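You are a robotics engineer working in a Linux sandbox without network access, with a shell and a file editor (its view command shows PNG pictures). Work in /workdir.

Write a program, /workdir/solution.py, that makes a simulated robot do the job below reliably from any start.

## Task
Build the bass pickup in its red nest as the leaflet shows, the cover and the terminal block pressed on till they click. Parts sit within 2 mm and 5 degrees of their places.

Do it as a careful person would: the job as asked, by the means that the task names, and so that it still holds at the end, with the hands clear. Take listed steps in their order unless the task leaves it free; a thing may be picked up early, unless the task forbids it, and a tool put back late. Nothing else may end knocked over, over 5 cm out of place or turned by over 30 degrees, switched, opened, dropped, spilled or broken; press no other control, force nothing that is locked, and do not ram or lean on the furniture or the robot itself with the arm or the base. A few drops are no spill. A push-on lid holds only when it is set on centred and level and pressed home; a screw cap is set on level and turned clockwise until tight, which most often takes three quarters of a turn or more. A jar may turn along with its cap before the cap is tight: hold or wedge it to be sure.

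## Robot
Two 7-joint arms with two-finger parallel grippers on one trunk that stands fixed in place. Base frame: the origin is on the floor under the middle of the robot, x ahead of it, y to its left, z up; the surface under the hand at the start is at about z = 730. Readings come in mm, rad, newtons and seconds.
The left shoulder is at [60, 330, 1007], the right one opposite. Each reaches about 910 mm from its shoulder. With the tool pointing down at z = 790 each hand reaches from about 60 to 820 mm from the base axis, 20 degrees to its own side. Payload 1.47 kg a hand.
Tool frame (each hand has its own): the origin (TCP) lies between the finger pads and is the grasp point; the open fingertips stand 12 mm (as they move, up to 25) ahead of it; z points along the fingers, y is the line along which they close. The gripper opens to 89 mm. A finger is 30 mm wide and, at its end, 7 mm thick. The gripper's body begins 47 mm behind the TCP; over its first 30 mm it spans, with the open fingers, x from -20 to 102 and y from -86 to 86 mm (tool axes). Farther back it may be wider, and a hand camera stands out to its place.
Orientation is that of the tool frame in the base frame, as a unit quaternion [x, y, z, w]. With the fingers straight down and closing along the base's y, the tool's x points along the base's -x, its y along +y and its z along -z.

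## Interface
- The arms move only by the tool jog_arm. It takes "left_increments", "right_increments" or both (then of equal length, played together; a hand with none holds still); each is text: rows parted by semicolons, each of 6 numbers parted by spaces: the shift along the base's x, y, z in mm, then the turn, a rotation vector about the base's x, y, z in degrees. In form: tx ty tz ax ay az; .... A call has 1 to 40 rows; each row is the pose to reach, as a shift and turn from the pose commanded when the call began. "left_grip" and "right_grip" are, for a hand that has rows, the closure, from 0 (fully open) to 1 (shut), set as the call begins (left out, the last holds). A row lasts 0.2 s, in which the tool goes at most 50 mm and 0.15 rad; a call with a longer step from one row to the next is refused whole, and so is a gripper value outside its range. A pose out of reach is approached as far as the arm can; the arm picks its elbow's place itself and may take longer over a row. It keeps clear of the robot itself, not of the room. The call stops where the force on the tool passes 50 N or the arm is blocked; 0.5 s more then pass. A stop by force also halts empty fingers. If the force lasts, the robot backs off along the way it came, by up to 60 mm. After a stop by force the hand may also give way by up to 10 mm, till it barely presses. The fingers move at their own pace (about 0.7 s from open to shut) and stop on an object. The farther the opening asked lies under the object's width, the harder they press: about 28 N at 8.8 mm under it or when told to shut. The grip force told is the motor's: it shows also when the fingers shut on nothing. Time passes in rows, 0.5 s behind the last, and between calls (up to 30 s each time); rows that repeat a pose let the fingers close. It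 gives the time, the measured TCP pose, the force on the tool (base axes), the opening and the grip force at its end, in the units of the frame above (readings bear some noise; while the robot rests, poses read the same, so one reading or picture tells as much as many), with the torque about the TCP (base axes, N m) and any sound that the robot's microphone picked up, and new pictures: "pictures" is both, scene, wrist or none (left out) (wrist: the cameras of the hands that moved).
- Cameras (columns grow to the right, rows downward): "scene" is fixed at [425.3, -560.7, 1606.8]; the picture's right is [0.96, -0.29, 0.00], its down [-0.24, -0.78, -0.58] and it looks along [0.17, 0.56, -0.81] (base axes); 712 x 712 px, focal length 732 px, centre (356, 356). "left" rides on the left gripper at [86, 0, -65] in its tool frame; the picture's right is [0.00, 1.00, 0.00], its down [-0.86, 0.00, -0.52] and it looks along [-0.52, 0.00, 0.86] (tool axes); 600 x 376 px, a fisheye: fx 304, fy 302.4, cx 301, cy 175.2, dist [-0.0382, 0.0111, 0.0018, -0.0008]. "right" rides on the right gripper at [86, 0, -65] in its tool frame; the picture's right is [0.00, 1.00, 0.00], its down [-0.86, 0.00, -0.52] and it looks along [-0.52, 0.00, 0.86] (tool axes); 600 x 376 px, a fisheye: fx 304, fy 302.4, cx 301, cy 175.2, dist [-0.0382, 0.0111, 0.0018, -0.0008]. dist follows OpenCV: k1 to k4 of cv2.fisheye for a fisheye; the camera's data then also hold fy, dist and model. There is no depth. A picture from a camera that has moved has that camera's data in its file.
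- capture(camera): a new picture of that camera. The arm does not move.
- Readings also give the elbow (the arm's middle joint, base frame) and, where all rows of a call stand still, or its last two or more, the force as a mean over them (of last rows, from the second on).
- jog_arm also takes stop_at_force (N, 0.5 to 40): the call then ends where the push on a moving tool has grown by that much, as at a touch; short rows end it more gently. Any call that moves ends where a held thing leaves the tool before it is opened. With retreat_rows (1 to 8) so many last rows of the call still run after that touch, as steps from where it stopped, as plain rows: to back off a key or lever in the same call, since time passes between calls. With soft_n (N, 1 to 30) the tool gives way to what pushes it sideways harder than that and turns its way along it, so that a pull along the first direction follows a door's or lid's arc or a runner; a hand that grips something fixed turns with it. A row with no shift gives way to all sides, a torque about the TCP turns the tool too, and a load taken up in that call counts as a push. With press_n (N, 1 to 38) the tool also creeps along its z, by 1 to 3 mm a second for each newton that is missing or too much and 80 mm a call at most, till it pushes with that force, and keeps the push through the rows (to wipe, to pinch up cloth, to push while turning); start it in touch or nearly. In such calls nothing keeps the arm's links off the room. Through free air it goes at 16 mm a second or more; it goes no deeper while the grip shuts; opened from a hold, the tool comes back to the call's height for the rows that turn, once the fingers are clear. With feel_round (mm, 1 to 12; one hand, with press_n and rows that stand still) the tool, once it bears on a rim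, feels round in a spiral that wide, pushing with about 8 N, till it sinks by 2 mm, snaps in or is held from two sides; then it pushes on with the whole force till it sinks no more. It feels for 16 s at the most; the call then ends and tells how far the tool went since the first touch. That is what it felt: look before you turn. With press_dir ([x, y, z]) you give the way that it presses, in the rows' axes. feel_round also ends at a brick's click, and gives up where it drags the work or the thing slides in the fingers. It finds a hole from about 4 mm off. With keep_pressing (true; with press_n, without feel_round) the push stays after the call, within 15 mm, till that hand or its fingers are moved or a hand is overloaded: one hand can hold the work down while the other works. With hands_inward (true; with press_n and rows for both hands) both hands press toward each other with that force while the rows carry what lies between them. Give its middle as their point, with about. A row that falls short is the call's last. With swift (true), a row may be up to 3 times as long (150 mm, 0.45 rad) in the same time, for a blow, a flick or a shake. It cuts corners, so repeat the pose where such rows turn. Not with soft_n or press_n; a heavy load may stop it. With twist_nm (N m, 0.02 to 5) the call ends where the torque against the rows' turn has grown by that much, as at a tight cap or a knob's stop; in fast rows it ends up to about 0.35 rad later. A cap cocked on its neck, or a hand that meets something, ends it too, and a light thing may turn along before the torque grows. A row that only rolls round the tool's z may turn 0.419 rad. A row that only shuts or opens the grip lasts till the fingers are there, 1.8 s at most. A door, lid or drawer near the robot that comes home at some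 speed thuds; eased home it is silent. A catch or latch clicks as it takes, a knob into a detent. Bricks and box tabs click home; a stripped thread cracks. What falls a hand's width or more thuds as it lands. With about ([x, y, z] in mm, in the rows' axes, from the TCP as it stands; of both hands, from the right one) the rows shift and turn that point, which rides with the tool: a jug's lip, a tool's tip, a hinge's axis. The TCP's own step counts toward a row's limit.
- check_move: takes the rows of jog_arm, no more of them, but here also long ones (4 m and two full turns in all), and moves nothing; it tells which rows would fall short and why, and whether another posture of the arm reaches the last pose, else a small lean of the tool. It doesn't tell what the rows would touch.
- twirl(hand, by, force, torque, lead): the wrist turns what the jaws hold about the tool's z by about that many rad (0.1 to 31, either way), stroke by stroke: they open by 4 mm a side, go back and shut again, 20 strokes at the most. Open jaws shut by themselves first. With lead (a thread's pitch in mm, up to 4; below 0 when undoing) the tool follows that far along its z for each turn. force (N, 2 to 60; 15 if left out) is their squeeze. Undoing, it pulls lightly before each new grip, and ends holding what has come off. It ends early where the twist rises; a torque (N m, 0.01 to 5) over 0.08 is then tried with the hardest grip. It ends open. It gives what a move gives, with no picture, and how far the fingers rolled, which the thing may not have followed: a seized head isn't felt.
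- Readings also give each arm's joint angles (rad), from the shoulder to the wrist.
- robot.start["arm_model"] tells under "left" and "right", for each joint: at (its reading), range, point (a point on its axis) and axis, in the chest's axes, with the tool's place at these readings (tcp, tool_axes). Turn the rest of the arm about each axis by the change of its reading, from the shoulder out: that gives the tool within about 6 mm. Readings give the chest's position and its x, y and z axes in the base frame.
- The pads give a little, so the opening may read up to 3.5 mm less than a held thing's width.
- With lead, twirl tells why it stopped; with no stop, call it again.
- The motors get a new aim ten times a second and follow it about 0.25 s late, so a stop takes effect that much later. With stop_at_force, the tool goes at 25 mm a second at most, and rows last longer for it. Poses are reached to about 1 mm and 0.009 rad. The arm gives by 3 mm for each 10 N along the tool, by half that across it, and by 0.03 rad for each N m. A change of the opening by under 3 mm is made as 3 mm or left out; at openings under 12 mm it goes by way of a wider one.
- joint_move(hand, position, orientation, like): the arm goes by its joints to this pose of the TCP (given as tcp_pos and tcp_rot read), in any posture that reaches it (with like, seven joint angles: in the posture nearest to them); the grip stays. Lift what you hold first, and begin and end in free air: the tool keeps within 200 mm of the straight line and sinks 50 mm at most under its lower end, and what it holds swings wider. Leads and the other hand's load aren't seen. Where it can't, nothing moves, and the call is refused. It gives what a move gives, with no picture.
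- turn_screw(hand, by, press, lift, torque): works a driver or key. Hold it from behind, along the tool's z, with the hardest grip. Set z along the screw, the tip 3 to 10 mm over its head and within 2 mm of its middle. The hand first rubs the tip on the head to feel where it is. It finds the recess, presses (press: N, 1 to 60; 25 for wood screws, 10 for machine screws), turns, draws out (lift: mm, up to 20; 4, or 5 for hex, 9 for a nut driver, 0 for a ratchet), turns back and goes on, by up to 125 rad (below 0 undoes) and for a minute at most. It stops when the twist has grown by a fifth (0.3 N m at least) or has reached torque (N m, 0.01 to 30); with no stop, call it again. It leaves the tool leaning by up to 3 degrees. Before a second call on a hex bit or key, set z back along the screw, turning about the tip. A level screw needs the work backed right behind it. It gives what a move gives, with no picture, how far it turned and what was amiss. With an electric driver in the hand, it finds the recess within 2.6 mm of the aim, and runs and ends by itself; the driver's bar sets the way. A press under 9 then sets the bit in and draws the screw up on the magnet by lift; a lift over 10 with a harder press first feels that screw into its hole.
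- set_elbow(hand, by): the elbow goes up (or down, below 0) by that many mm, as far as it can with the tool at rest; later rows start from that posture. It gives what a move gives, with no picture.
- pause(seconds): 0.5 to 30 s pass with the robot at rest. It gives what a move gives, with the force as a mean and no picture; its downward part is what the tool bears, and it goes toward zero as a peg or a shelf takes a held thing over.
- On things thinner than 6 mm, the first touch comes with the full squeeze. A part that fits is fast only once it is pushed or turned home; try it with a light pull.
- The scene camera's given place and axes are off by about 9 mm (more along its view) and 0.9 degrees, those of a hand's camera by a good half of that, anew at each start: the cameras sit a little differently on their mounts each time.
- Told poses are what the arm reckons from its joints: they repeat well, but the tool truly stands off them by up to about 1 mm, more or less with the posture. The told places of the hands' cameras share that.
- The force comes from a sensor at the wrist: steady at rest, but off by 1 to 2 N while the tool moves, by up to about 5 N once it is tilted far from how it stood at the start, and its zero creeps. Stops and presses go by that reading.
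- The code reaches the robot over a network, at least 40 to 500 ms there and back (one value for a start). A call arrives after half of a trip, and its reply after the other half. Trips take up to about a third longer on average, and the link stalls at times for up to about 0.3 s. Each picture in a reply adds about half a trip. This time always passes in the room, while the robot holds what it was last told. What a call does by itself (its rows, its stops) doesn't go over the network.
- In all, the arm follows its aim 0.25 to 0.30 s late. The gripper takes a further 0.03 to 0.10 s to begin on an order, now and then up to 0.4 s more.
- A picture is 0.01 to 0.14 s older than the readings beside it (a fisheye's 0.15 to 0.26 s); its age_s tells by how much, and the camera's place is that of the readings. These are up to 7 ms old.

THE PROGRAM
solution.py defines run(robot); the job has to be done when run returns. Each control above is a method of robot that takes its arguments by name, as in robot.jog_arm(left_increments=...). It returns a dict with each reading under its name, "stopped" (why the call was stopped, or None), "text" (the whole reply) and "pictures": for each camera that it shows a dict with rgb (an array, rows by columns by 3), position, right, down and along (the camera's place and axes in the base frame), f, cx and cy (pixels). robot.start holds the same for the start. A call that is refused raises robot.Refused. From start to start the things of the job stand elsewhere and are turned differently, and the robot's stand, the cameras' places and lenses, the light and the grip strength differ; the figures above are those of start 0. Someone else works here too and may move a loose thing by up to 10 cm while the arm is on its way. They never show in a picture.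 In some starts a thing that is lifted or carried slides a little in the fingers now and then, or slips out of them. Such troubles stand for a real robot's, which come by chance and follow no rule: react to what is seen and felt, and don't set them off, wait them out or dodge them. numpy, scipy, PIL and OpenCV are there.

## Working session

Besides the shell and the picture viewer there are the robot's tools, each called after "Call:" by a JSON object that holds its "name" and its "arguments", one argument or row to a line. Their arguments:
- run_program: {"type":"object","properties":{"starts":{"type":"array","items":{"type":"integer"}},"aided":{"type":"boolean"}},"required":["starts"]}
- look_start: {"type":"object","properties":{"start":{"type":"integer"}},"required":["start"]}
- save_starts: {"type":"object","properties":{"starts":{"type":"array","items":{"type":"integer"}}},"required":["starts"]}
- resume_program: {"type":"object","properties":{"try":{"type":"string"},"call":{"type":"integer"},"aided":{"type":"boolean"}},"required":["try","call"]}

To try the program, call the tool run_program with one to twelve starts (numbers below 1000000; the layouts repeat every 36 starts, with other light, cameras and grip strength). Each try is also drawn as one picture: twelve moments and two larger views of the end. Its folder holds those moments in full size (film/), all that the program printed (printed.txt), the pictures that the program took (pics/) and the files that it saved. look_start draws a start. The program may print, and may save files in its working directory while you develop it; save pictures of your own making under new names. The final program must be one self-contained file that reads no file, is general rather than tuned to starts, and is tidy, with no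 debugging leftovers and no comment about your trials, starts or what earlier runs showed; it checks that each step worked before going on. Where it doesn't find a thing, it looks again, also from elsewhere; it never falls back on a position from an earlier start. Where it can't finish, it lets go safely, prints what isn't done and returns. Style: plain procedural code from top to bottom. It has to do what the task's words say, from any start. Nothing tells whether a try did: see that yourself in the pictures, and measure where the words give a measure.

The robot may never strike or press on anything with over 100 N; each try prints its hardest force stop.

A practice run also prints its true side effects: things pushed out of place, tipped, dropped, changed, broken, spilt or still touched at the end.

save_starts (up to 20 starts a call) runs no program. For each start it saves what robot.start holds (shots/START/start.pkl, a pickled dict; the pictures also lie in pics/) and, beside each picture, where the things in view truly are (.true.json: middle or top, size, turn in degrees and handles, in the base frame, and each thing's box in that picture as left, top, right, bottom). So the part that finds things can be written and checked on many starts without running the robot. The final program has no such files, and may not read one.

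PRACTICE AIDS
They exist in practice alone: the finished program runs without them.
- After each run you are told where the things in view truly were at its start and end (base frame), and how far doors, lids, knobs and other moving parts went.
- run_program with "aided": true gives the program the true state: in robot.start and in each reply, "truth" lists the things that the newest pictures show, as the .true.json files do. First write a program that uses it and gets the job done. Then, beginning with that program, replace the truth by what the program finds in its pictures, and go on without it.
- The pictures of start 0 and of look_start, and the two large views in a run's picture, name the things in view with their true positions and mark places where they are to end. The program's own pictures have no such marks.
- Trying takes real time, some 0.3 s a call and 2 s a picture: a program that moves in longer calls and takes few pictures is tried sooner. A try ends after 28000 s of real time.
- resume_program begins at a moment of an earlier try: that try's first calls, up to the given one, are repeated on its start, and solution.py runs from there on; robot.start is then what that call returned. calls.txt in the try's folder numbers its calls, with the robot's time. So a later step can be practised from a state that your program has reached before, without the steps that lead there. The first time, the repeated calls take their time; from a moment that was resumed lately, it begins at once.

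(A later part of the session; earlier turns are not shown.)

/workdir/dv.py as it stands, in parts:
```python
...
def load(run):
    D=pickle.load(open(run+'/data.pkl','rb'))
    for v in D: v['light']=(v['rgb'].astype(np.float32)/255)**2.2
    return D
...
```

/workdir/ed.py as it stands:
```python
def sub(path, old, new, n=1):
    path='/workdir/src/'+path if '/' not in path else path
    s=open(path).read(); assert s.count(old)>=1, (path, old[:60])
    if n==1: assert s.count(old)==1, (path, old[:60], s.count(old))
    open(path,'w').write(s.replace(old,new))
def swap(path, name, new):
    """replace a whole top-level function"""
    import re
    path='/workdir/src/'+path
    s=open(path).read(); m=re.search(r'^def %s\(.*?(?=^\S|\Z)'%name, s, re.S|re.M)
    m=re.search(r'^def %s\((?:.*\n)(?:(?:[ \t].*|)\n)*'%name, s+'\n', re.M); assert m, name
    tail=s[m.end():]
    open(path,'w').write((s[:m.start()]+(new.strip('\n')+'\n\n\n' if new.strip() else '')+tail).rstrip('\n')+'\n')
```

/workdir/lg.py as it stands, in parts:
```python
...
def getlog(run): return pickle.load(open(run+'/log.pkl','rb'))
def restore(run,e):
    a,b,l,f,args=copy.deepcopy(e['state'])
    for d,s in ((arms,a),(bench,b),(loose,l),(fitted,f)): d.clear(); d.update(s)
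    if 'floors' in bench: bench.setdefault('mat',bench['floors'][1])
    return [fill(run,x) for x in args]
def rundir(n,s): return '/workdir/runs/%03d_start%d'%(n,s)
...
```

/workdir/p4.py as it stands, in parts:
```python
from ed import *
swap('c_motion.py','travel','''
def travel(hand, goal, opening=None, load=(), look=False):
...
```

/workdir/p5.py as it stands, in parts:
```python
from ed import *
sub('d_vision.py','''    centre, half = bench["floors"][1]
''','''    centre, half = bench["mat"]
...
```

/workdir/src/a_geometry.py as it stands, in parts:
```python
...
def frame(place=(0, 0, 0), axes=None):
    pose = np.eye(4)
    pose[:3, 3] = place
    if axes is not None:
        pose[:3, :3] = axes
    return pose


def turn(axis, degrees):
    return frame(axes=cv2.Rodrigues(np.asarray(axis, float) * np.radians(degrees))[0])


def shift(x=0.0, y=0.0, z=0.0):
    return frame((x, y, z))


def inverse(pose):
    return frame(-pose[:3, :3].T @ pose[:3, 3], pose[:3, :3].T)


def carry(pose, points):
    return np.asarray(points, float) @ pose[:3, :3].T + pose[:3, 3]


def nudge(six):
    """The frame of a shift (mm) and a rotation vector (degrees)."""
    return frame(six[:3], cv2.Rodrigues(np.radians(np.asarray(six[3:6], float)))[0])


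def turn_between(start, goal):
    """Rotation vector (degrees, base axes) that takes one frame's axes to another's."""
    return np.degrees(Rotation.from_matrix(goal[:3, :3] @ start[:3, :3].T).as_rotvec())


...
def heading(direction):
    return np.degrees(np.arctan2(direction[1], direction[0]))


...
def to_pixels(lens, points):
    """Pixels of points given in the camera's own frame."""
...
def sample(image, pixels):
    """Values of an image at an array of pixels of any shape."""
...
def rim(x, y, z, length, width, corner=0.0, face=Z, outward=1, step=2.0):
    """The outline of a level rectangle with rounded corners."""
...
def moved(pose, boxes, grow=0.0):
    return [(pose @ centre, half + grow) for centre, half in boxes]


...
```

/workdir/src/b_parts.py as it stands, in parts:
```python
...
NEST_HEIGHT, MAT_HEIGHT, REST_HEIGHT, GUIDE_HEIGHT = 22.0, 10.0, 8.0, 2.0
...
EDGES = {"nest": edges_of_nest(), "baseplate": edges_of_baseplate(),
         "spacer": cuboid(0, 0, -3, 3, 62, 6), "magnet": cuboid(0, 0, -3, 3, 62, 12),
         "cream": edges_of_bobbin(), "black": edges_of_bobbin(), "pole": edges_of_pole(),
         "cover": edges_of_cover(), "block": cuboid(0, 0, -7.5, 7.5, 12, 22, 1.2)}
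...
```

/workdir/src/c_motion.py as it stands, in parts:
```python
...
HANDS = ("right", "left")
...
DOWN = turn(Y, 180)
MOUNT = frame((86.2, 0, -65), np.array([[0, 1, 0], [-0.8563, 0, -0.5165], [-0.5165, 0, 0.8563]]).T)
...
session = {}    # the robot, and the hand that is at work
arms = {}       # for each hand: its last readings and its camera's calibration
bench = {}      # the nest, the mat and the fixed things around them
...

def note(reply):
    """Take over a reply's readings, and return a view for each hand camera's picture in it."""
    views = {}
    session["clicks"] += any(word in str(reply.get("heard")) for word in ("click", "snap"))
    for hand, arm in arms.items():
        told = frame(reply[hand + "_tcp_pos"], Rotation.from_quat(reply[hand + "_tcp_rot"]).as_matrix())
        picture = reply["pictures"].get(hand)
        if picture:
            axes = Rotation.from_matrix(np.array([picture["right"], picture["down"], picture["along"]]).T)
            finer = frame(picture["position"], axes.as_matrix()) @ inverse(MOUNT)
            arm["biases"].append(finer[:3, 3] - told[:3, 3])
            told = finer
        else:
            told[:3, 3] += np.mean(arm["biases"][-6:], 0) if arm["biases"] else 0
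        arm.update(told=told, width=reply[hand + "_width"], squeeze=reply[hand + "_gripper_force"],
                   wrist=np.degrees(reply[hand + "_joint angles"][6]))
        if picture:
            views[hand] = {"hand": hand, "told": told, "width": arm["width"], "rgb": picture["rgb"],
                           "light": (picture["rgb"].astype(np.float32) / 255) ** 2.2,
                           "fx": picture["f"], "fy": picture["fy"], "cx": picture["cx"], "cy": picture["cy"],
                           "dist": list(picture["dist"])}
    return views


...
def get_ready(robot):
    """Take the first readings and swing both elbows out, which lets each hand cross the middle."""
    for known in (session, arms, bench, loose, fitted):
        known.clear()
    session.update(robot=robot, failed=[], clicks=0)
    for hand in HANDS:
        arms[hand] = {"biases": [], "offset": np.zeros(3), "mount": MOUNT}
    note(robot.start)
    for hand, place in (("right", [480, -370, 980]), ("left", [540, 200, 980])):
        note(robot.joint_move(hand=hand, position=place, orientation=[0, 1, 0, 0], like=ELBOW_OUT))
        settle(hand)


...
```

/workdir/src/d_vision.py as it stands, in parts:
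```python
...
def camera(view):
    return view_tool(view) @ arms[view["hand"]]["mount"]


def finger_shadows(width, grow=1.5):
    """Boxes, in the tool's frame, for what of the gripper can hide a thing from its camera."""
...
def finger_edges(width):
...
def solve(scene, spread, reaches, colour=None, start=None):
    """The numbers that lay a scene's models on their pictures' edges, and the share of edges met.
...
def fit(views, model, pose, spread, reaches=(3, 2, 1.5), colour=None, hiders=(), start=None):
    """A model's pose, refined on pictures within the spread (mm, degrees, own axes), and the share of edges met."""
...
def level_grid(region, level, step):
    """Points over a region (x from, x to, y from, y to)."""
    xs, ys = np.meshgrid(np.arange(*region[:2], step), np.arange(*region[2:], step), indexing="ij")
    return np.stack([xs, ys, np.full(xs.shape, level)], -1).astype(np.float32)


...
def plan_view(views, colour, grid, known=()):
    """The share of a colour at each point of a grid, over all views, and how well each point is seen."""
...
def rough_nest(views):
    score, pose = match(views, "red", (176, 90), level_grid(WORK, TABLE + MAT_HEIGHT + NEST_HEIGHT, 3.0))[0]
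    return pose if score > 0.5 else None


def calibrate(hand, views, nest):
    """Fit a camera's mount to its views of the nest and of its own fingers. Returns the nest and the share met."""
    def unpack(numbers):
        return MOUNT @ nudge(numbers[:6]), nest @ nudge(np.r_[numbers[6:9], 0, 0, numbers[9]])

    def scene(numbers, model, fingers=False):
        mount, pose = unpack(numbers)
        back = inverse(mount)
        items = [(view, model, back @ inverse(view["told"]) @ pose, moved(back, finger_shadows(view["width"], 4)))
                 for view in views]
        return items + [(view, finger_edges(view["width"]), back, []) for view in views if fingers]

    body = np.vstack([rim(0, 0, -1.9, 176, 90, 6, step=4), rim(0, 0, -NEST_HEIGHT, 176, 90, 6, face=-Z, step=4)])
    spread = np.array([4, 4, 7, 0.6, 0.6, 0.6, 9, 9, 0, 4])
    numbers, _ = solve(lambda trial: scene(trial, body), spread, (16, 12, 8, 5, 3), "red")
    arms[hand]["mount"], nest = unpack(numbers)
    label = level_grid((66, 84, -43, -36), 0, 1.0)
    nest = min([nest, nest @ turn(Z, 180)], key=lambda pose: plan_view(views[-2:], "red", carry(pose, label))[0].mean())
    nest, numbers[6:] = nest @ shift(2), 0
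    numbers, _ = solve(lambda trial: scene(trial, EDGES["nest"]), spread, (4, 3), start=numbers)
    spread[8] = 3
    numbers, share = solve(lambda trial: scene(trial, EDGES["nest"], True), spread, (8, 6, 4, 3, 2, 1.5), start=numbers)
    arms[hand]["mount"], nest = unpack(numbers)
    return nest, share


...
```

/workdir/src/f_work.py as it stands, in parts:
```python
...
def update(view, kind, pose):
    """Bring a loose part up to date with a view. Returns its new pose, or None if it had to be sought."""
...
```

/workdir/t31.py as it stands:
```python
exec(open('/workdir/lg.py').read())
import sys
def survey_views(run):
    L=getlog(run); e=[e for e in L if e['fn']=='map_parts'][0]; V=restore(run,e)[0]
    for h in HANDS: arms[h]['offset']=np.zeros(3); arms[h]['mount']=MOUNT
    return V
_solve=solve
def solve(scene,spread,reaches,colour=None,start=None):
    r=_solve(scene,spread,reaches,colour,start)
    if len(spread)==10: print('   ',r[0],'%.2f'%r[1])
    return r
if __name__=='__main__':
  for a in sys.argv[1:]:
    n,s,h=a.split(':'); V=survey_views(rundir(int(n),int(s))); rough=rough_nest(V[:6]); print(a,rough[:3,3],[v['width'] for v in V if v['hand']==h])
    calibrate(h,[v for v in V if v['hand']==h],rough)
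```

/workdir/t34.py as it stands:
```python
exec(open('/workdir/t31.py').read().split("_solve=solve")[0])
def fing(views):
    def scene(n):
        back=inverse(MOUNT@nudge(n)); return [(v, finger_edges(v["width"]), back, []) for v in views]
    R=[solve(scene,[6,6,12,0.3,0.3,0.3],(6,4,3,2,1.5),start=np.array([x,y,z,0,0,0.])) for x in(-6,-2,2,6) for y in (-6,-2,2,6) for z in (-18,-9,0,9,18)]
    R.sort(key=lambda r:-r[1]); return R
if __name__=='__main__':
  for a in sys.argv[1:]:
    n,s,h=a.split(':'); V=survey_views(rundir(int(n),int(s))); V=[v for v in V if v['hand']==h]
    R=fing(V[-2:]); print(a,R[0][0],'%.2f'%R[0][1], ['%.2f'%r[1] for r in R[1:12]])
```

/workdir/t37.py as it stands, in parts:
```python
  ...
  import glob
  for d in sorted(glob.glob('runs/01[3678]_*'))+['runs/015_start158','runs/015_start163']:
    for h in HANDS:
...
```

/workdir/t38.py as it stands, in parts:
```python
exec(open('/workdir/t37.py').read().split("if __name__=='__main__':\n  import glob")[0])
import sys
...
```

```bash
cd /workdir && cat > t39.py <<'EOF'
exec(open('/workdir/t34.py').read().split("if __name__")[0])
for s in (222,151,146):
    d=rundir(19,s); V0=survey_views(d); W=pickle.load(open(d+'/views.pkl','rb')); nest=bench['nest'].copy()
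    for v in W: v['light']=(v['rgb'].astype(np.float32)/255)**2.2
    for h in HANDS:
        V=[v for v in V0 if v['hand']==h][2:]+[v for v in W if v['hand']==h]
        six,sh=fing(V[1:3])[0]; arms[h]['mount']=MOUNT@nudge(six); print(s,h,six,'%.2f'%sh)
        for v in V:
            body = np.vstack([rim(-2, 0, -1.9, 176, 90, 6, step=4), rim(-2, 0, -NEST_HEIGHT, 176, 90, 6, face=-Z, step=4)])
            p,_=fit([v],body,nest,[6,6,6,0,0,2],(12,8,5,3),'red')
            p,q=max((fit([v],EDGES['nest'],p@shift(0,y,z),[6,6,6,1,1,2],(4,3,2,1.5,1.5)) for y in(-2,0,2) for z in (-3,0,3)),key=lambda r:r[1])
            print('    cam',camera(v)[:3,3].round(),'yaw %4d'%heading((v['told']@DOWN)[:3,0]),(p-nest)[:3,3].round(1),turn_between(nest,p).round(1),'%.2f'%q)
EOF
python3 t39.py
```

```text
222 right [ -5.5   -3.97 -12.46  -0.03  -0.08  -0.16] 0.87
    cam [ 614.   17. 1056.] yaw  -90 [ 1.5 -1.  -7.7] [-0.9  0.6 -0.5] 0.79
    cam [748.   4. 950.] yaw -165 [-3.5 -1.4 -5. ] [-0.4 -1.  -0. ] 0.77
    cam [561. -32. 948.] yaw    0 [ 3.2 -0.5 -4.3] [ 0.   0.7 -0.1] 0.82
    cam [566. -31. 874.] yaw    0 [ 3.6  0.  -3.3] [-0.   0.6 -0.3] 0.83
    cam [719.  20. 874.] yaw -150 [-3.7 -1.8 -5.5] [ 0.2  0.9 -0.3] 0.67
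    cam [555. -30. 925.] yaw    0 [ 3.5 -0.6 -4.3] [ 0.1  0.6 -0.1] 0.80
    cam [733.  28. 924.] yaw -149 [-4.2 -2.1 -7.4] [ 0.1  0.6 -0.2] 0.70
    cam [535. -30. 995.] yaw    0 [ 3.  -0.4 -5.1] [-0.   1.1 -0.3] 0.82
    cam [751.  39. 994.] yaw -150 [ -4.5  -2.4 -10.1] [-0.1  0.6 -0.1] 0.74
    cam [ 510.  -30. 1074.] yaw    0 [ 2.6 -0.5 -6.5] [-0.1  1.1 -0.2] 0.83
222 left [ 2.31  2.6   6.03 -0.02  0.03  0.06] 0.79
    cam [ 618.   -7. 1039.] yaw   90 [ 0.6  2.4 -5.7] [ 0.1 -0.5 -0.2] 0.80
    cam [710. -36. 948.] yaw  165 [-1.7  0.7 -0.3] [ 0.1 -0.9 -0.2] 0.73
    cam [569. -26. 936.] yaw    0 [1.  0.5 0.2] [ 0.1  0.1 -0. ] 0.80
    cam [579. -25. 862.] yaw    0 [ 0.2 -0.2  1.1] [ 0.  -0.2 -0.2] 0.78
    cam [714. -65. 862.] yaw  149 [-1.   0.4  0.5] [-0.1 -0.  -0.2] 0.71
    cam [564. -25. 912.] yaw    0 [1.  0.1 0.6] [ 0.2 -0.   0.1] 0.78
    cam [728. -73. 911.] yaw  149 [-1.4  0.9  0.3] [ 0.1 -0.4 -0.2] 0.76
    cam [544. -24. 982.] yaw    0 [ 1.2  0.7 -0. ] [ 0.1  0.1 -0.1] 0.82
    cam [ 520.  -25. 1062.] yaw    0 [ 1.7  0.5 -1.1] [-0.1  0.4 -0.2] 0.81
151 right [-0.32  7.02 -8.11 -0.05 -0.09 -0.44] 0.78
    cam [ 620.    5. 1055.] yaw  -90 [-0.   4.7 -2.6] [-0.2  0.1  0.1] 0.85
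    cam [717.  84. 963.] yaw -165 [2.6 0.7 0.3] [-0.3 -1.4  0.1] 0.76
    cam [532.  64. 933.] yaw    0 [-4.3  0.6 -0.1] [-0.1  0.4  0.1] 0.80
    cam [723. 109. 876.] yaw -150 [ 0.7  2.3 -1. ] [0.3 0.9 0.1] 0.64
    cam [533.  70. 996.] yaw    0 [-4.8  0.3 -0.2] [-0.   0.7  0.1] 0.80
151 left [ 0.95 -6.89  1.44 -0.    0.14  0.24] 0.80
    cam [ 619.  -17. 1042.] yaw   89 [ 0.7  1.6 -2. ] [0.6 1.1 0.6] 0.80
    cam [748.  56. 934.] yaw  165 [-0.8  0.6  0. ] [ 0.2 -0.4  0.3] 0.78
    cam [558.  84. 935.] yaw    0 [ 1.5 -0.3 -0.3] [-0.  -0.1  0.5] 0.83
    cam [569.  73. 861.] yaw    0 [1.2 0.3 1. ] [-0.2 -0.1  0.5] 0.77
    cam [725.  30. 860.] yaw  149 [-1.5 -0.3 -1.5] [ 0.5  1.2 -0.2] 0.56
    cam [555.  74. 911.] yaw    0 [1.5 0.1 0.3] [-0.1 -0.   0.5] 0.81
    cam [738.  22. 911.] yaw  149 [-1.2  0.6 -2. ] [0.  1.  0.5] 0.67
    cam [534.  73. 981.] yaw    0 [ 1.8 -0.1 -0.3] [-0.3  0.5  0.4] 0.81
    cam [756.  12. 981.] yaw  150 [-1.   0.9 -0.6] [ 0.3 -0.7  0.3] 0.83
    cam [ 510.   74. 1061.] yaw    0 [ 2.2 -0.3 -1.2] [-0.2  0.4  0.4] 0.84
146 right [ 3.68 -4.33 -2.5   0.01  0.01 -0.17] 0.83
    cam [ 624.   15. 1046.] yaw  -89 [-1.3  0.5 -2.5] [-0.5  1.1 -0. ] 0.74
    cam [722.  28. 953.] yaw -165 [-2.2  1.6 -0.2] [ 0.1 -0.6  0.1] 0.76
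    cam [559.  27. 940.] yaw    0 [ 0.7  1.  -0.1] [-0.4  0.3 -0.1] 0.80
    cam [568.  28. 868.] yaw    0 [0.3 1.6 0.8] [-0.2 -0.  -0. ] 0.80
    cam [726.  62. 867.] yaw -149 [-2.   1.3 -1.2] [ 0.3  1.8 -0.1] 0.69
    cam [553.  26. 917.] yaw    0 [0.3 0.9 0.4] [-0.2  0.1 -0. ] 0.83
    cam [739.  69. 917.] yaw -149 [-2.2  0.7  0.1] [-0.1  0.1  0.1] 0.74
    cam [533.  27. 987.] yaw    0 [ 0.7  0.2 -0.6] [-0.4  0.2 -0.1] 0.83
    cam [ 508.   27. 1067.] yaw    0 [ 0.9 -0.2 -1.1] [-0.2  0.4  0.1] 0.83
146 left [ 3.6  -1.02  2.55 -0.02 -0.04 -0.11] 0.77
    cam [ 616.  -10. 1042.] yaw   89 [ 1.7 -0.8 -2. ] [0.3 1.  0.1] 0.75
    cam [742.  -5. 938.] yaw  164 [-1.4 -2.  -2.4] [-0.2  0.8 -0. ] 0.64
    cam [564.  27. 937.] yaw    0 [ 1.2 -1.2 -0.1] [-0.1  0.4  0.1] 0.78
    cam [574.  26. 865.] yaw    0 [ 1.5 -0.9  0.8] [-0.1  0.3  0.2] 0.72
    cam [717. -18. 864.] yaw  149 [ 0.4 -0.7  1. ] [-0.2 -0.2  0.1] 0.69
    cam [559.  27. 915.] yaw    0 [ 1.4 -1.2  0.3] [-0.1  0.4  0.1] 0.77
    cam [731. -27. 915.] yaw  149 [-0.  -0.8  0.1] [ 0.1 -0.5 -0.2] 0.75
    cam [538.  27. 984.] yaw    0 [ 1.1 -1.1 -0.5] [-0.2  0.6  0.1] 0.80
    cam [748. -37. 984.] yaw  149 [-0.4 -1.1 -1.3] [ 0.1 -0.7 -0.1] 0.80
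    cam [ 514.   27. 1065.] yaw    0 [ 0.6 -1.5 -1.8] [-0.1  0.9  0.1] 0.77
```

```bash
cd /workdir && python3 - <<'EOF'
exec(open('/workdir/lg.py').read())
for n,s in ((19,222),(19,151),(19,146),(18,220)):
    L=getlog(rundir(n,s)); e=[e for e in L if e['fn']=='map_parts'][0]; a=e['state'][0]
    for h in HANDS: print(s,h,np.array(a[h]['biases']).round(1).tolist())
EOF
grep -n "mount\|MOUNT" t2*.py t1*.py 2>/dev/null | head -5; python3 - <<'EOF'
import pickle
s=pickle.load(open('/workdir/shots/0/start.pkl','rb'))
print([k for k in s]); print(s['text'][:1500])
EOF
```

```text
222 right [[3.8, -0.6, -5.6], [0.5, -2.4, -6.2], [0.4, -2.5, -6.1], [0.3, -2.4, -6.0], [-2.7, -1.5, -5.4], [3.7, -0.7, -5.1]]
222 left [[-0.0, 0.6, -0.9], [-0.1, 0.5, -1.4], [-0.1, 0.3, -1.3], [-0.0, 0.6, -1.3], [0.0, 1.0, -1.2], [-0.2, 0.6, -1.0]]
151 right [[-4.1, -0.2, -1.8], [-0.6, 3.4, -0.5], [-0.8, 3.6, -0.8], [-0.8, 3.4, -0.6], [3.1, 0.2, -1.4], [-4.2, -0.3, -2.6]]
151 left [[1.0, -0.0, -1.2], [0.5, -0.3, -1.2], [0.8, -0.1, -1.4], [0.7, -0.1, -1.2], [0.9, -0.3, -1.1], [0.8, -0.2, -1.5]]
146 right [[-0.7, 0.6, 0.1], [-0.3, 0.6, 0.1], [-0.8, 0.8, 0.4], [-0.5, 0.8, 0.3], [-0.3, 0.8, 0.2], [-0.7, 0.8, 0.0]]
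146 left [[-0.3, -0.7, -1.4], [-0.1, -0.9, -1.0], [0.0, -1.2, -0.9], [-0.2, -0.9, -1.2], [-0.2, -0.9, -0.8], [0.2, -1.0, -1.3]]
220 right [[0.7, -0.3, 0.3], [1.1, -0.1, 0.0], [1.0, -0.2, 0.1], [0.7, -0.5, 0.1], [0.8, -0.3, 0.0], [0.7, -0.4, 0.2]]
220 left [[-0.7, 0.8, -1.1], [-0.5, 0.6, -1.1], [-0.5, 0.3, -0.8], [-0.6, 0.6, -1.3], [-0.4, 0.4, -1.1], [-0.7, 0.8, -1.1]]
t1.py:8:    v=mkview(c,r,h); T=frame(r[h+'_tcp_pos'],Rotation.from_quat(r[h+'_tcp_rot']).as_matrix()); C=v['told']@inverse(MOUNT)
['stopped', 'text', 'time_s', 'left_tcp_pos', 'left_tcp_rot', 'left_force', 'left_torque', 'left_width', 'left_gripper_force', 'left_joint angles', 'left_elbow', 'right_tcp_pos', 'right_tcp_rot', 'right_force', 'right_torque', 'right_width', 'right_gripper_force', 'right_joint angles', 'right_elbow', 'chest position', 'chest axes', 'pictures', 'arm_model']
time_s: 0.0
left_tcp_pos: [448.2, 114.7, 1009.7]
left_tcp_rot: [0.0, 1.0, 0.0, 0.0]
left_force: [0.0, 0.0, 0.0]
left_torque: [0.0, 0.0, 0.0]
left_width: 88.7
left_gripper_force: 0.1
left_joint angles: [0.555, -0.11, -0.045, 2.039, -0.005, 1.213, -2.63]
left_elbow: [77.9, 321.0, 1303.9]
right_tcp_pos: [439.8, -261.1, 1053.0]
right_tcp_rot: [0.0, 1.0, 0.001, 0.0]
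right_force: [0.0, 0.0, 0.0]
right_torque: [0.0, 0.0, 0.0]
right_width: 88.7
right_gripper_force: 0.0
right_joint angles: [1.569, -0.777, -0.979, 2.07, -0.62, 1.571, -2.389]
right_elbow: [103.0, -515.1, 1236.0]
chest position: [0.1, -0.1, 1006.9]
chest axes: [[1.0, 0.0004, 0.0], [-0.0004, 1.0, 0.0], [0.0, 0.0, 1.0]]
```

```bash
cd /workdir && python3 - <<'EOF'
exec(open('/workdir/lg.py').read())
R=[]
for f in sorted(glob.glob('shots/*/start.pkl')):
    s=pickle.load(open(f,'rb'))
    for h in HANDS:
        p=s['pictures'][h]; T=frame(s[h+'_tcp_pos'],Rotation.from_quat(s[h+'_tcp_rot']).as_matrix())
        C=frame(p['position'],Rotation.from_matrix(np.array([p['right'],p['down'],p['along']]).T).as_matrix())
        D=inverse(T)@C@inverse(MOUNT); R.append(np.r_[int(f.split('/')[1]),h=='left',D[:3,3],turn_between(frame(),D)])
R=np.array(R); print(len(R))
for l in (0,1): print(R[R[:,1]==l,2:].mean(0),R[R[:,1]==l,2:].std(0))
print(R[np.argsort(-np.linalg.norm(R[:,2:5],axis=1))[:6]])
s=pickle.load(open('shots/3/start.pkl','rb')); print(s['left_tcp_pos'],s['left_tcp_rot'],{k:v for k,v in s['pictures']['left'].items() if k!='rgb'})
o=[]
for d in sorted(glob.glob('runs/01[3-8]*/log.pkl')):
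    L=pickle.load(open(d,'rb')); e=[e for e in L if e['fn']=='map_parts']
    if e: a=e[0]['state'][0]; o.append('%s:%s'%(d[14:17],'/'.join('%.1f'%np.linalg.norm(a[h]['biases'][0]) for h in HANDS)))
print(' '.join(o))
EOF
```

```text
80
[-0.08 -0.05 -0.1   0.01 -0.03 -0.01] [0.6  0.58 0.41 0.07 0.05 0.07]
[ 0.16  0.11  1.08  0.02 -0.03 -0.01] [0.54 0.54 0.22 0.07 0.07 0.06]
[[27.    0.   -1.52  0.39  2.15  0.01 -0.1  -0.  ]
 [34.    1.    0.42  0.63  1.93 -0.02  0.02 -0.08]
 [19.    1.    0.09 -1.12  1.42  0.16 -0.04  0.11]
 [14.    1.   -0.7   0.84  1.41 -0.06 -0.11 -0.06]
 [16.    1.    0.26 -0.74  1.35  0.04 -0.03 -0.08]
 [29.    1.    0.84  0.55  1.16 -0.03  0.04 -0.01]]
[445.8, 123.7, 1021.3] [0.0, 1.0, 0.0, 0.0] {'position': array([ 360.4,  123.2, 1085.2]), 'right': array([ 0.,  1., -0.]), 'down': array([ 0.86, -0.  ,  0.52]), 'along': array([ 0.52, -0.  , -0.86]), 'f': 304.0, 'cx': 301.0, 'cy': 175.2, 'fy': 302.4, 'dist': array([-0.04,  0.01,  0.  , -0.  ]), 'model': 'fisheye', 'age_s': 0.235}
144:0.6/1.0 145:0.9/1.4 146:0.9/1.6 147:0.8/1.1 148:0.7/1.3 149:0.6/1.4 150:0.7/1.1 151:4.5/1.6 152:0.6/3.3 153:0.7/1.4 154:1.1/1.5 155:0.4/1.1 156:1.2/1.2 157:0.8/1.2 158:0.9/1.3 159:0.9/0.9 160:0.8/1.3 161:0.5/1.8 162:0.8/1.3 163:0.8/0.8 152:0.6/3.3 153:0.7/1.4 154:1.1/1.5 155:0.4/1.1 156:1.2/1.2 157:0.8/1.2 159:0.9/0.9 160:0.8/1.3 161:0.5/1.8 162:0.8/1.3 182:0.3/1.0 187:0.7/1.3 201:0.5/0.9 208:0.6/0.9 212:1.1/1.4 216:0.9/1.6 217:1.1/1.4 219:0.5/1.8 220:0.8/1.5 222:6.8/1.1
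```

```bash
cd /workdir && rm -rf src_old4 && cp -r src src_old4 && python3 - <<'EOF'
from ed import *
swap('c_motion.py','note','''
def note(reply):
    """Take over a reply's readings, and return a view for each hand camera's picture in it."""
    views = {}
    session["clicks"] += any(word in str(reply.get("heard")) for word in ("click", "snap"))
    for hand, arm in arms.items():
        arm.update(told=frame(reply[hand + "_tcp_pos"], Rotation.from_quat(reply[hand + "_tcp_rot"]).as_matrix()),
                   width=reply[hand + "_width"], squeeze=reply[hand + "_gripper_force"],
                   wrist=np.degrees(reply[hand + "_joint angles"][6]))
        picture = reply["pictures"].get(hand)
        if picture:
            views[hand] = {"hand": hand, "told": arm["told"], "width": arm["width"], "rgb": picture["rgb"],
                           "light": (picture["rgb"].astype(np.float32) / 255) ** 2.2,
                           "fx": picture["f"], "fy": picture["fy"], "cx": picture["cx"], "cy": picture["cy"],
                           "dist": list(picture["dist"])}
    return views
''')
sub('c_motion.py','{"biases": [], "offset"','{"offset"')
swap('d_vision.py','calibrate','''
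def rough_mount(views):
    """The shift of a camera on its mount that lays the open fingers' edges on those in its pictures."""
    shade = np.mean([np.log(view["light"].mean(2) + 0.01) for view in views], 0)
    contrast = np.hypot(*np.gradient(cv2.GaussianBlur(shade, (0, 0), 1.2)))
    across, along = np.arange(-13.5, 14, 0.75), np.arange(-24, 25, 1.5)
    shifts = np.array(list(product(across, across, along)), np.float32)
    points = np.float32(carry(inverse(MOUNT), finger_edges(views[0]["width"])[::3, :3]))
    return shifts[np.sqrt(sample(contrast, to_pixels(views[0], points - shifts[:, None]))).mean(1).argmax()]


def calibrate(hand, views, nest):
    """Fit a camera's mount to its views of its own fingers and of the nest. Returns the nest and the share met."""
    def unpack(numbers):
        return MOUNT @ nudge(numbers[:6]), nest @ nudge(np.r_[numbers[6:9], 0, 0, numbers[9]])

    def scene(numbers, model):
        mount, pose = unpack(numbers)
        back = inverse(mount)
        items = [(view, model, back @ inverse(view["told"]) @ pose, moved(back, finger_shadows(view["width"], 4)))
                 for view in views]
        return items + [(view, finger_edges(view["width"]), back, []) for view in views if model is not body]

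    body = np.vstack([rim(0, 0, -1.9, 176, 90, 6, step=4), rim(0, 0, -NEST_HEIGHT, 176, 90, 6, face=-Z, step=4)])
    numbers, _ = solve(lambda trial: scene(trial, body), [0, 0, 0, 0, 0, 0, 9, 9, 0, 4], (16, 12, 8, 5, 3), "red",
                       np.r_[rough_mount(views), np.zeros(7)])
    arms[hand]["mount"], nest = unpack(numbers)
    label = level_grid((66, 84, -43, -36), 0, 1.0)
    nest = min([nest, nest @ turn(Z, 180)], key=lambda pose: plan_view(views[-2:], "red", carry(pose, label))[0].mean())
    nest = nest @ shift(2)
    starts = [np.r_[numbers[:6], x, y, 0, 0] for x, y in ((0, 0), (2, 0), (-2, 0), (0, 2), (0, -2))]
    numbers, share = max((solve(lambda trial: scene(trial, EDGES["nest"]), [4, 4, 7, 0.6, 0.6, 0.6, 9, 9, 3, 4],
                                (4, 4, 3, 3, 2, 1.5, 1.5), start=start) for start in starts), key=lambda result: result[1])
    arms[hand]["mount"], nest = unpack(numbers)
    return nest, share
''')
EOF
cat > t40.py <<'EOF'
exec(open('/workdir/lg.py').read())
def survey_views(run):
    L=getlog(run); e=[e for e in L if e['fn']=='map_parts'][0]; V=restore(run,e)[0]
    for h in HANDS:
        arms[h]['offset']=np.zeros(3); arms[h]['mount']=MOUNT
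        if 'biases' in arms[h]:
            W=[v for v in V if v['hand']==h]; assert len(arms[h]['biases'])==len(W)+1
            for v,b in zip(W,arms[h]['biases'][1:]): v['told']=frame(-b)@v['told']
    return V
if __name__=='__main__':
  for d in sorted(glob.glob('runs/01[3678]_*'))+['runs/015_start158','runs/015_start163']:
    V=survey_views(d); rough=rough_nest(V[:6]); o=d[-3:]; t0=time.time()
    for h in HANDS:
        W=[v for v in V if v['hand']==h]; n,s=calibrate(h,W,rough); m=inverse(MOUNT)@arms[h]['mount']
        o+=' | %s %.2f %.2f d%s'%(n[:3,3].round(1),heading(n[:3,0]),s,(m[:3,3]-rough_mount(W)).round(1))
    print(o.replace('  ',' '),flush=True)
  print(time.time()-t0)
EOF
timeout 575 python3 t40.py
```

```text
144 | [702.8 -74. 760.4] -89.85 0.71 d[-0.1 1.5 -0.4] | [702.7 -78.3 762.4] -90.11 0.70 d[ 0.2 1. -0.7]
145 | [652.5 73.2 761.8] -90.16 0.71 d[-0.6 0.5 -1. ] | [652.5 72.8 762.1] -90.03 0.67 d[-1.2 -1.  0.7]
146 | [651.8 23.9 762. ] -90.09 0.68 d[-0.6 0.6 -1.2] | [652.4 22.9 763.5] -89.74 0.67 d[-0.8 0.4 -0.6]
147 | [652.9 -26.7 762. ] -90.01 0.67 d[-0.6 0.1 -0.9] | [653.1 -27.3 762.4] -89.92 0.69 d[-0.5 0.1 -0.4]
148 | [ 702.3 -126.7 762.2] -90.16 0.67 d[ 0.1 0.7 -1.1] | [ 703.2 -127.  762.7] -90.13 0.80 d[ 1.1 -0.1 0.3]
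149 | [702.5 23.8 762.6] -90.02 0.71 d[ 1.4 0.2 -0.9] | [702.7 23. 762. ] -89.93 0.71 d[-1. -0.3 0.3]
150 | [649.9 -25.6 760.4] -89.84 0.66 d[-1.3 -1.3 -0.1] | [653.1 -27. 762.8] -89.89 0.67 d[-1.4 0.8 -0.2]
151 | [652.7 73. 762.7] -89.86 0.75 d[-0.6 -0.1 -0.6] | [652.3 72.5 761.9] -89.74 0.66 d[ 0.3 0.1 -0.7]
152 | [652.9 72.2 762.2] -90.21 0.73 d[-0.4 -0.5 -0.1] | [653.4 73.5 762.9] -89.79 0.69 d[-0.  0.5 0.2]
153 | [703.2 -76.7 762.1] -90.03 0.66 d[-0.7 -0. -0.3] | [702.9 -77. 762.2] -90.06 0.70 d[ 0.4 0. -0.7]
154 | [653.5 -27.4 763.7] -90.03 0.67 d[-0.8 0.4 -0.9] | [652.1 -27.7 761.8] -90.00 0.67 d[-0.5 0.9 -0.4]
155 | [653.2 -27. 762.2] -89.88 0.70 d[ 0.  0.3 -0.6] | [653.1 -26.5 762.3] -89.71 0.68 d[ 0.7 -0.3 0.5]
156 | [652.7 -76.7 761.9] -89.92 0.70 d[ 0.  1.5 -1.2] | [652.8 -76.8 762.7] -89.73 0.67 d[-0.9 0.4 -0.3]
157 | [ 701.9 -126.7 762.3] -90.12 0.69 d[-0.7 0.9 -1.2] | [ 702.2 -126.9 761.7] -89.84 0.68 d[-0.3 0.7 -0. ]
159 | [703.  73.6 762.4] -89.90 0.77 d[-1.4 0.6 -0.3] | [702.8 72.7 762. ] -90.07 0.72 d[ 0.7 1. -1.2]
160 | [ 703.1 -127.7 762.2] -90.24 0.67 d[ 0.2 0.2 -0. ] | [ 702.3 -128.  762.1] -90.12 0.66 d[ 1.3 0.3 -0. ]
161 | [702.3 73.8 762. ] -89.89 0.72 d[ 1.1 -0.2 -0.7] | [702.3 73.1 761.9] -89.98 0.67 d[-0.3 0.6 -0.9]
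162 | [702.8 23.2 762.2] -90.06 0.71 d[ 0.1 0.8 -1.1] | [702.4 22.6 762.7] -89.88 0.69 d[-1.5 1. -1. ]
182 | [653.4 22.8 761.8] -90.09 0.70 d[ 0.  0.2 -0.4] | [652.8 23.4 762.2] -89.91 0.64 d[-0.3 -0.3 -1. ]
187 | [653.  73.4 762.4] -89.90 0.72 d[ 0.  0.6 -0.8] | [652.2 73.1 762.1] -89.85 0.69 d[0.7 1.4 0.1]
201 | [652.7 -26.3 762.6] -90.10 0.67 d[0.2 0.1 0.1] | [652.7 -26.8 762. ] -89.89 0.70 d[ 0.6 0.8 -0.9]
208 | [652.3 -26.6 762.2] -89.82 0.66 d[ 0.6 -0.1 -0.4] | [652.6 -27.5 762.6] -89.80 0.66 d[-0.7 -0.  0.3]
212 | [653.1 73.1 762.4] -89.98 0.74 d[ 0.3 0.4 -0.9] | [652.4 72.6 762.2] -90.02 0.70 d[ 1.1 0.4 -0.8]
216 | [702.8 -76.7 762.3] -90.06 0.67 d[-0.2 0.1 -0.9] | [702. -77.7 761.7] -89.85 0.71 d[0.2 0.1 0.3]
217 | [652.8 72.9 762. ] -89.97 0.71 d[ 0.6 0.3 -1.1] | [652.2 72.6 762.2] -90.30 0.66 d[-0.7 0.4 -0. ]
219 | [652.3 -26.5 761.9] -89.95 0.72 d[-0.4 0.1 -1.1] | [652.9 -26.8 762.5] -89.77 0.64 d[-0.3 -0. -1.1]
220 | [ 702.6 -126.9 762.4] -90.02 0.68 d[-0.9 -0.7 -0.5] | [ 702.7 -127.4 762.5] -89.64 0.72 d[-1.5 0.7 -0.1]
222 | [652.3 -26.9 761.5] -90.09 0.70 d[ 0.3 -0.6 -0.5] | [652.8 -27.1 762.1] -89.93 0.68 d[ 0.5 0.9 -0.2]
158 | [652.3 74. 762.4] -90.04 0.69 d[-0.7 0.7 -0.9] | [652.4 72.7 762.4] -90.02 0.66 d[-0.7 -0.7 -0.7]
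163 | [652.5 73.9 762. ] -89.97 0.71 d[ 0.2 1.1 -1. ] | [652.2 73.3 761.3] -89.83 0.65 d[-1.2 0.4 0. ]
2.93943452835083
```

```bash
cd /workdir && cat > t41.py <<'EOF'
exec(open('/workdir/t40.py').read().split("if __name__")[0])
for s,h in ((144,'right'),(150,'right'),(146,'left'),(145,'right')):
    V=survey_views(rundir(13,s)); rough=rough_nest(V[:6]); V=[v for v in V if v['hand']==h]
    nest,sh=calibrate(h,V,rough); print(s,h,nest[:3,3],turn_between(MOUNT,arms[h]['mount']))
    for v in V[1:]:
            p,q=max((fit([v],EDGES['nest'],nest@shift(0,y,z),[6,6,6,1,1,2],(4,3,2,1.5,1.5)) for y in(-2,0,2) for z in (-3,0,3)),key=lambda r:r[1])
            print('    cam',camera(v)[:3,3].round(),'yaw %4d'%heading((v['told']@DOWN)[:3,0]),(p-nest)[:3,3].round(1),turn_between(nest,p).round(1),'%.2f'%q)
EOF
python3 t41.py; for s in 144 150; do grep -E "sight_seat|take " runs/013_start$s/log.txt | grep -A2 right | head -6 | cut -c1-170 | sed -e 's/  */ /g'; done
```

```text
144 right [702.85 -73.96 760.37] [0.03 0.63 0.03]
    cam [ 620. -145. 1041.] yaw  -90 [ 0.6  0.7 -0.5] [ 0.3 -0.2 -0.3] 0.89
    cam [ 619.    6. 1041.] yaw  -89 [ 0.1 -0.2 -1.3] [ 0.1  0.3 -0.3] 0.84
    cam [755. -60. 950.] yaw -165 [-0.  -0.8  1.3] [-0.  -1.3  0. ] 0.73
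    cam [612. -70. 938.] yaw    0 [-0.9 -1.   2.5] [-0.1  0.9 -0.1] 0.81
150 right [649.87 -25.55 760.44] [-0.36 -0.58 -0.35]
    cam [ 623. -139. 1045.] yaw  -89 [ 0.7  1.  -4.3] [0.1 0.3 0.1] 0.85
    cam [ 623.   10. 1046.] yaw  -89 [ 0.9 -0.5 -2.9] [-1.   0.6 -0.1] 0.80
    cam [735.   0. 940.] yaw -164 [-0.1 -0.  -0.2] [-0.1 -0.3  0. ] 0.77
    cam [555. -19. 940.] yaw    0 [2.2 0.1 0.1] [-0.2  0.5 -0. ] 0.79
146 left [652.37  22.87 763.49] [ 0.03  0.02 -0.38]
    cam [ 617.  130. 1044.] yaw   89 [ 1.1 -1.2 -4.2] [ 0.  -0.   0.1] 0.88
    cam [ 617.  -10. 1044.] yaw   89 [ 0.2 -0.1 -1.9] [0.3 0.8 0.1] 0.78
    cam [742.  -3. 939.] yaw  164 [-0.7  0.2 -0.2] [-0.1 -0.7 -0.1] 0.76
    cam [564.  27. 938.] yaw    0 [ 0.4  0.1 -0.1] [-0.   0.5  0.1] 0.77
145 right [652.46  73.16 761.76] [-0.59 -0.04  0.04]
    cam [ 617. -144. 1041.] yaw  -90 [-2.  0. -3.] [0. 0. 0.] 0.00
    cam [ 616.    6. 1042.] yaw  -90 [ 0.7  0.6 -3.5] [-0.1  0.1 -0.1] 0.85
    cam [712.  76. 950.] yaw -165 [-0.9 -0.  -0.5] [-0.  -1.2 -0. ] 0.75
    cam [544.  47. 922.] yaw    0 [ 0.1 -0.1  0.1] [0.1 0.5 0. ] 0.80
 80.4 c21 take baseplate right tilt 0 cost 1.5 drop 0.0 open 64 seat True w 54.0 
 83.2 c22 sight_seat d[ 0.51 -0.39 0.38 0. 0.07 0.09] err [-0.56 0.74 12.41 0.05 -0.16 -0.44]
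 84.9 c23 sight_seat d[ 0.83 -0.91 0.14 -0.03 0.13 0.05] err [-0.2 0.34 5.38 0.07 -0.18 0.15]
--
 136.6 c47 take spacer right tilt 7 cost 2.4 drop 0.0 open 16 seat True w 15.9 FAILED
 147.4 c54 take spacer right tilt 14 cost 5.4 drop 0.0 open 16 seat True w 15.9 FAILED
 227.7 c87 take cream right tilt 33 cost 11.5 drop 0.0 open 32 seat True w 22.0 
 229.9 c88 sight_seat d[-0.2 1.3 0.14 -0.2 -0.26 0.26] err [-0.35 1.6 21.4 -0.16 -0.64 -0.13]
 231.4 c89 sight_seat d[ 0.32 1.19 0.74 -0.12 0.09 0.21] err [ 0.13 0.4 13.99 0.17 0.25 -0.1 ]
--
 373.7 c144 take pole right tilt -0 cost 2.1 drop 3.7 open 19 seat True w 9.2 
 377.3 c145 sight_seat d[-0.25 0.35 -3.46 -0.12 -0.1 0.03] err [-1.25 0.23 30.33 0.09 -0.44 -0.13]
```

```bash
cd /workdir && cat > t42.py <<'EOF'
exec(open('/workdir/t40.py').read().split("if __name__")[0])
R={}
for d in sorted(glob.glob('runs/01[3678]_*'))+['runs/015_start158','runs/015_start163']:
    V=survey_views(d); rough=rough_nest(V[:6])
    for h in HANDS:
        W=[v for v in V if v['hand']==h]; rm=rough_mount(W); _rm=rough_mount; rough_mount=lambda v:rm
        for key,S in (('all',W),('close',W[-2:]),('close+1',W[-3:])):
            n,s=calibrate(h,S,rough); p=n[:3,3]; m=inverse(MOUNT)@arms[h]['mount']
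            R.setdefault(key,[]).append(np.r_[(p[0]-652.5+25)%50-25,(p[1]-23+25)%50-25,p[2]-762,heading(n[:3,0])+90,turn_between(frame(),m),s])
        rough_mount=_rm
for k,v in R.items():
    v=np.array(v); print(k,'mean',v.mean(0),'sd',v.std(0),'max',np.abs(v-v.mean(0)).max(0))
EOF
timeout 575 python3 t42.py
```

```text
all mean [ 0.1   0.11  0.18  0.04  0.09  0.08 -0.04  0.69] sd [0.52 0.63 0.52 0.14 0.3  0.32 0.29 0.03] max [2.74 2.93 1.81 0.34 0.69 0.87 0.81 0.1 ]
close mean [ 0.09  0.09  0.    0.03  0.18  0.07 -0.03  0.73] sd [0.44 0.57 0.46 0.12 0.28 0.32 0.26 0.02] max [1.56 1.89 1.67 0.33 0.75 0.95 0.57 0.09]
close+1 mean [ 0.11  0.11  0.13  0.04  0.09  0.08 -0.03  0.69] sd [0.43 0.64 0.53 0.16 0.3  0.34 0.29 0.03] max [1.63 3.   2.1  0.42 0.68 0.89 0.8  0.09]
```

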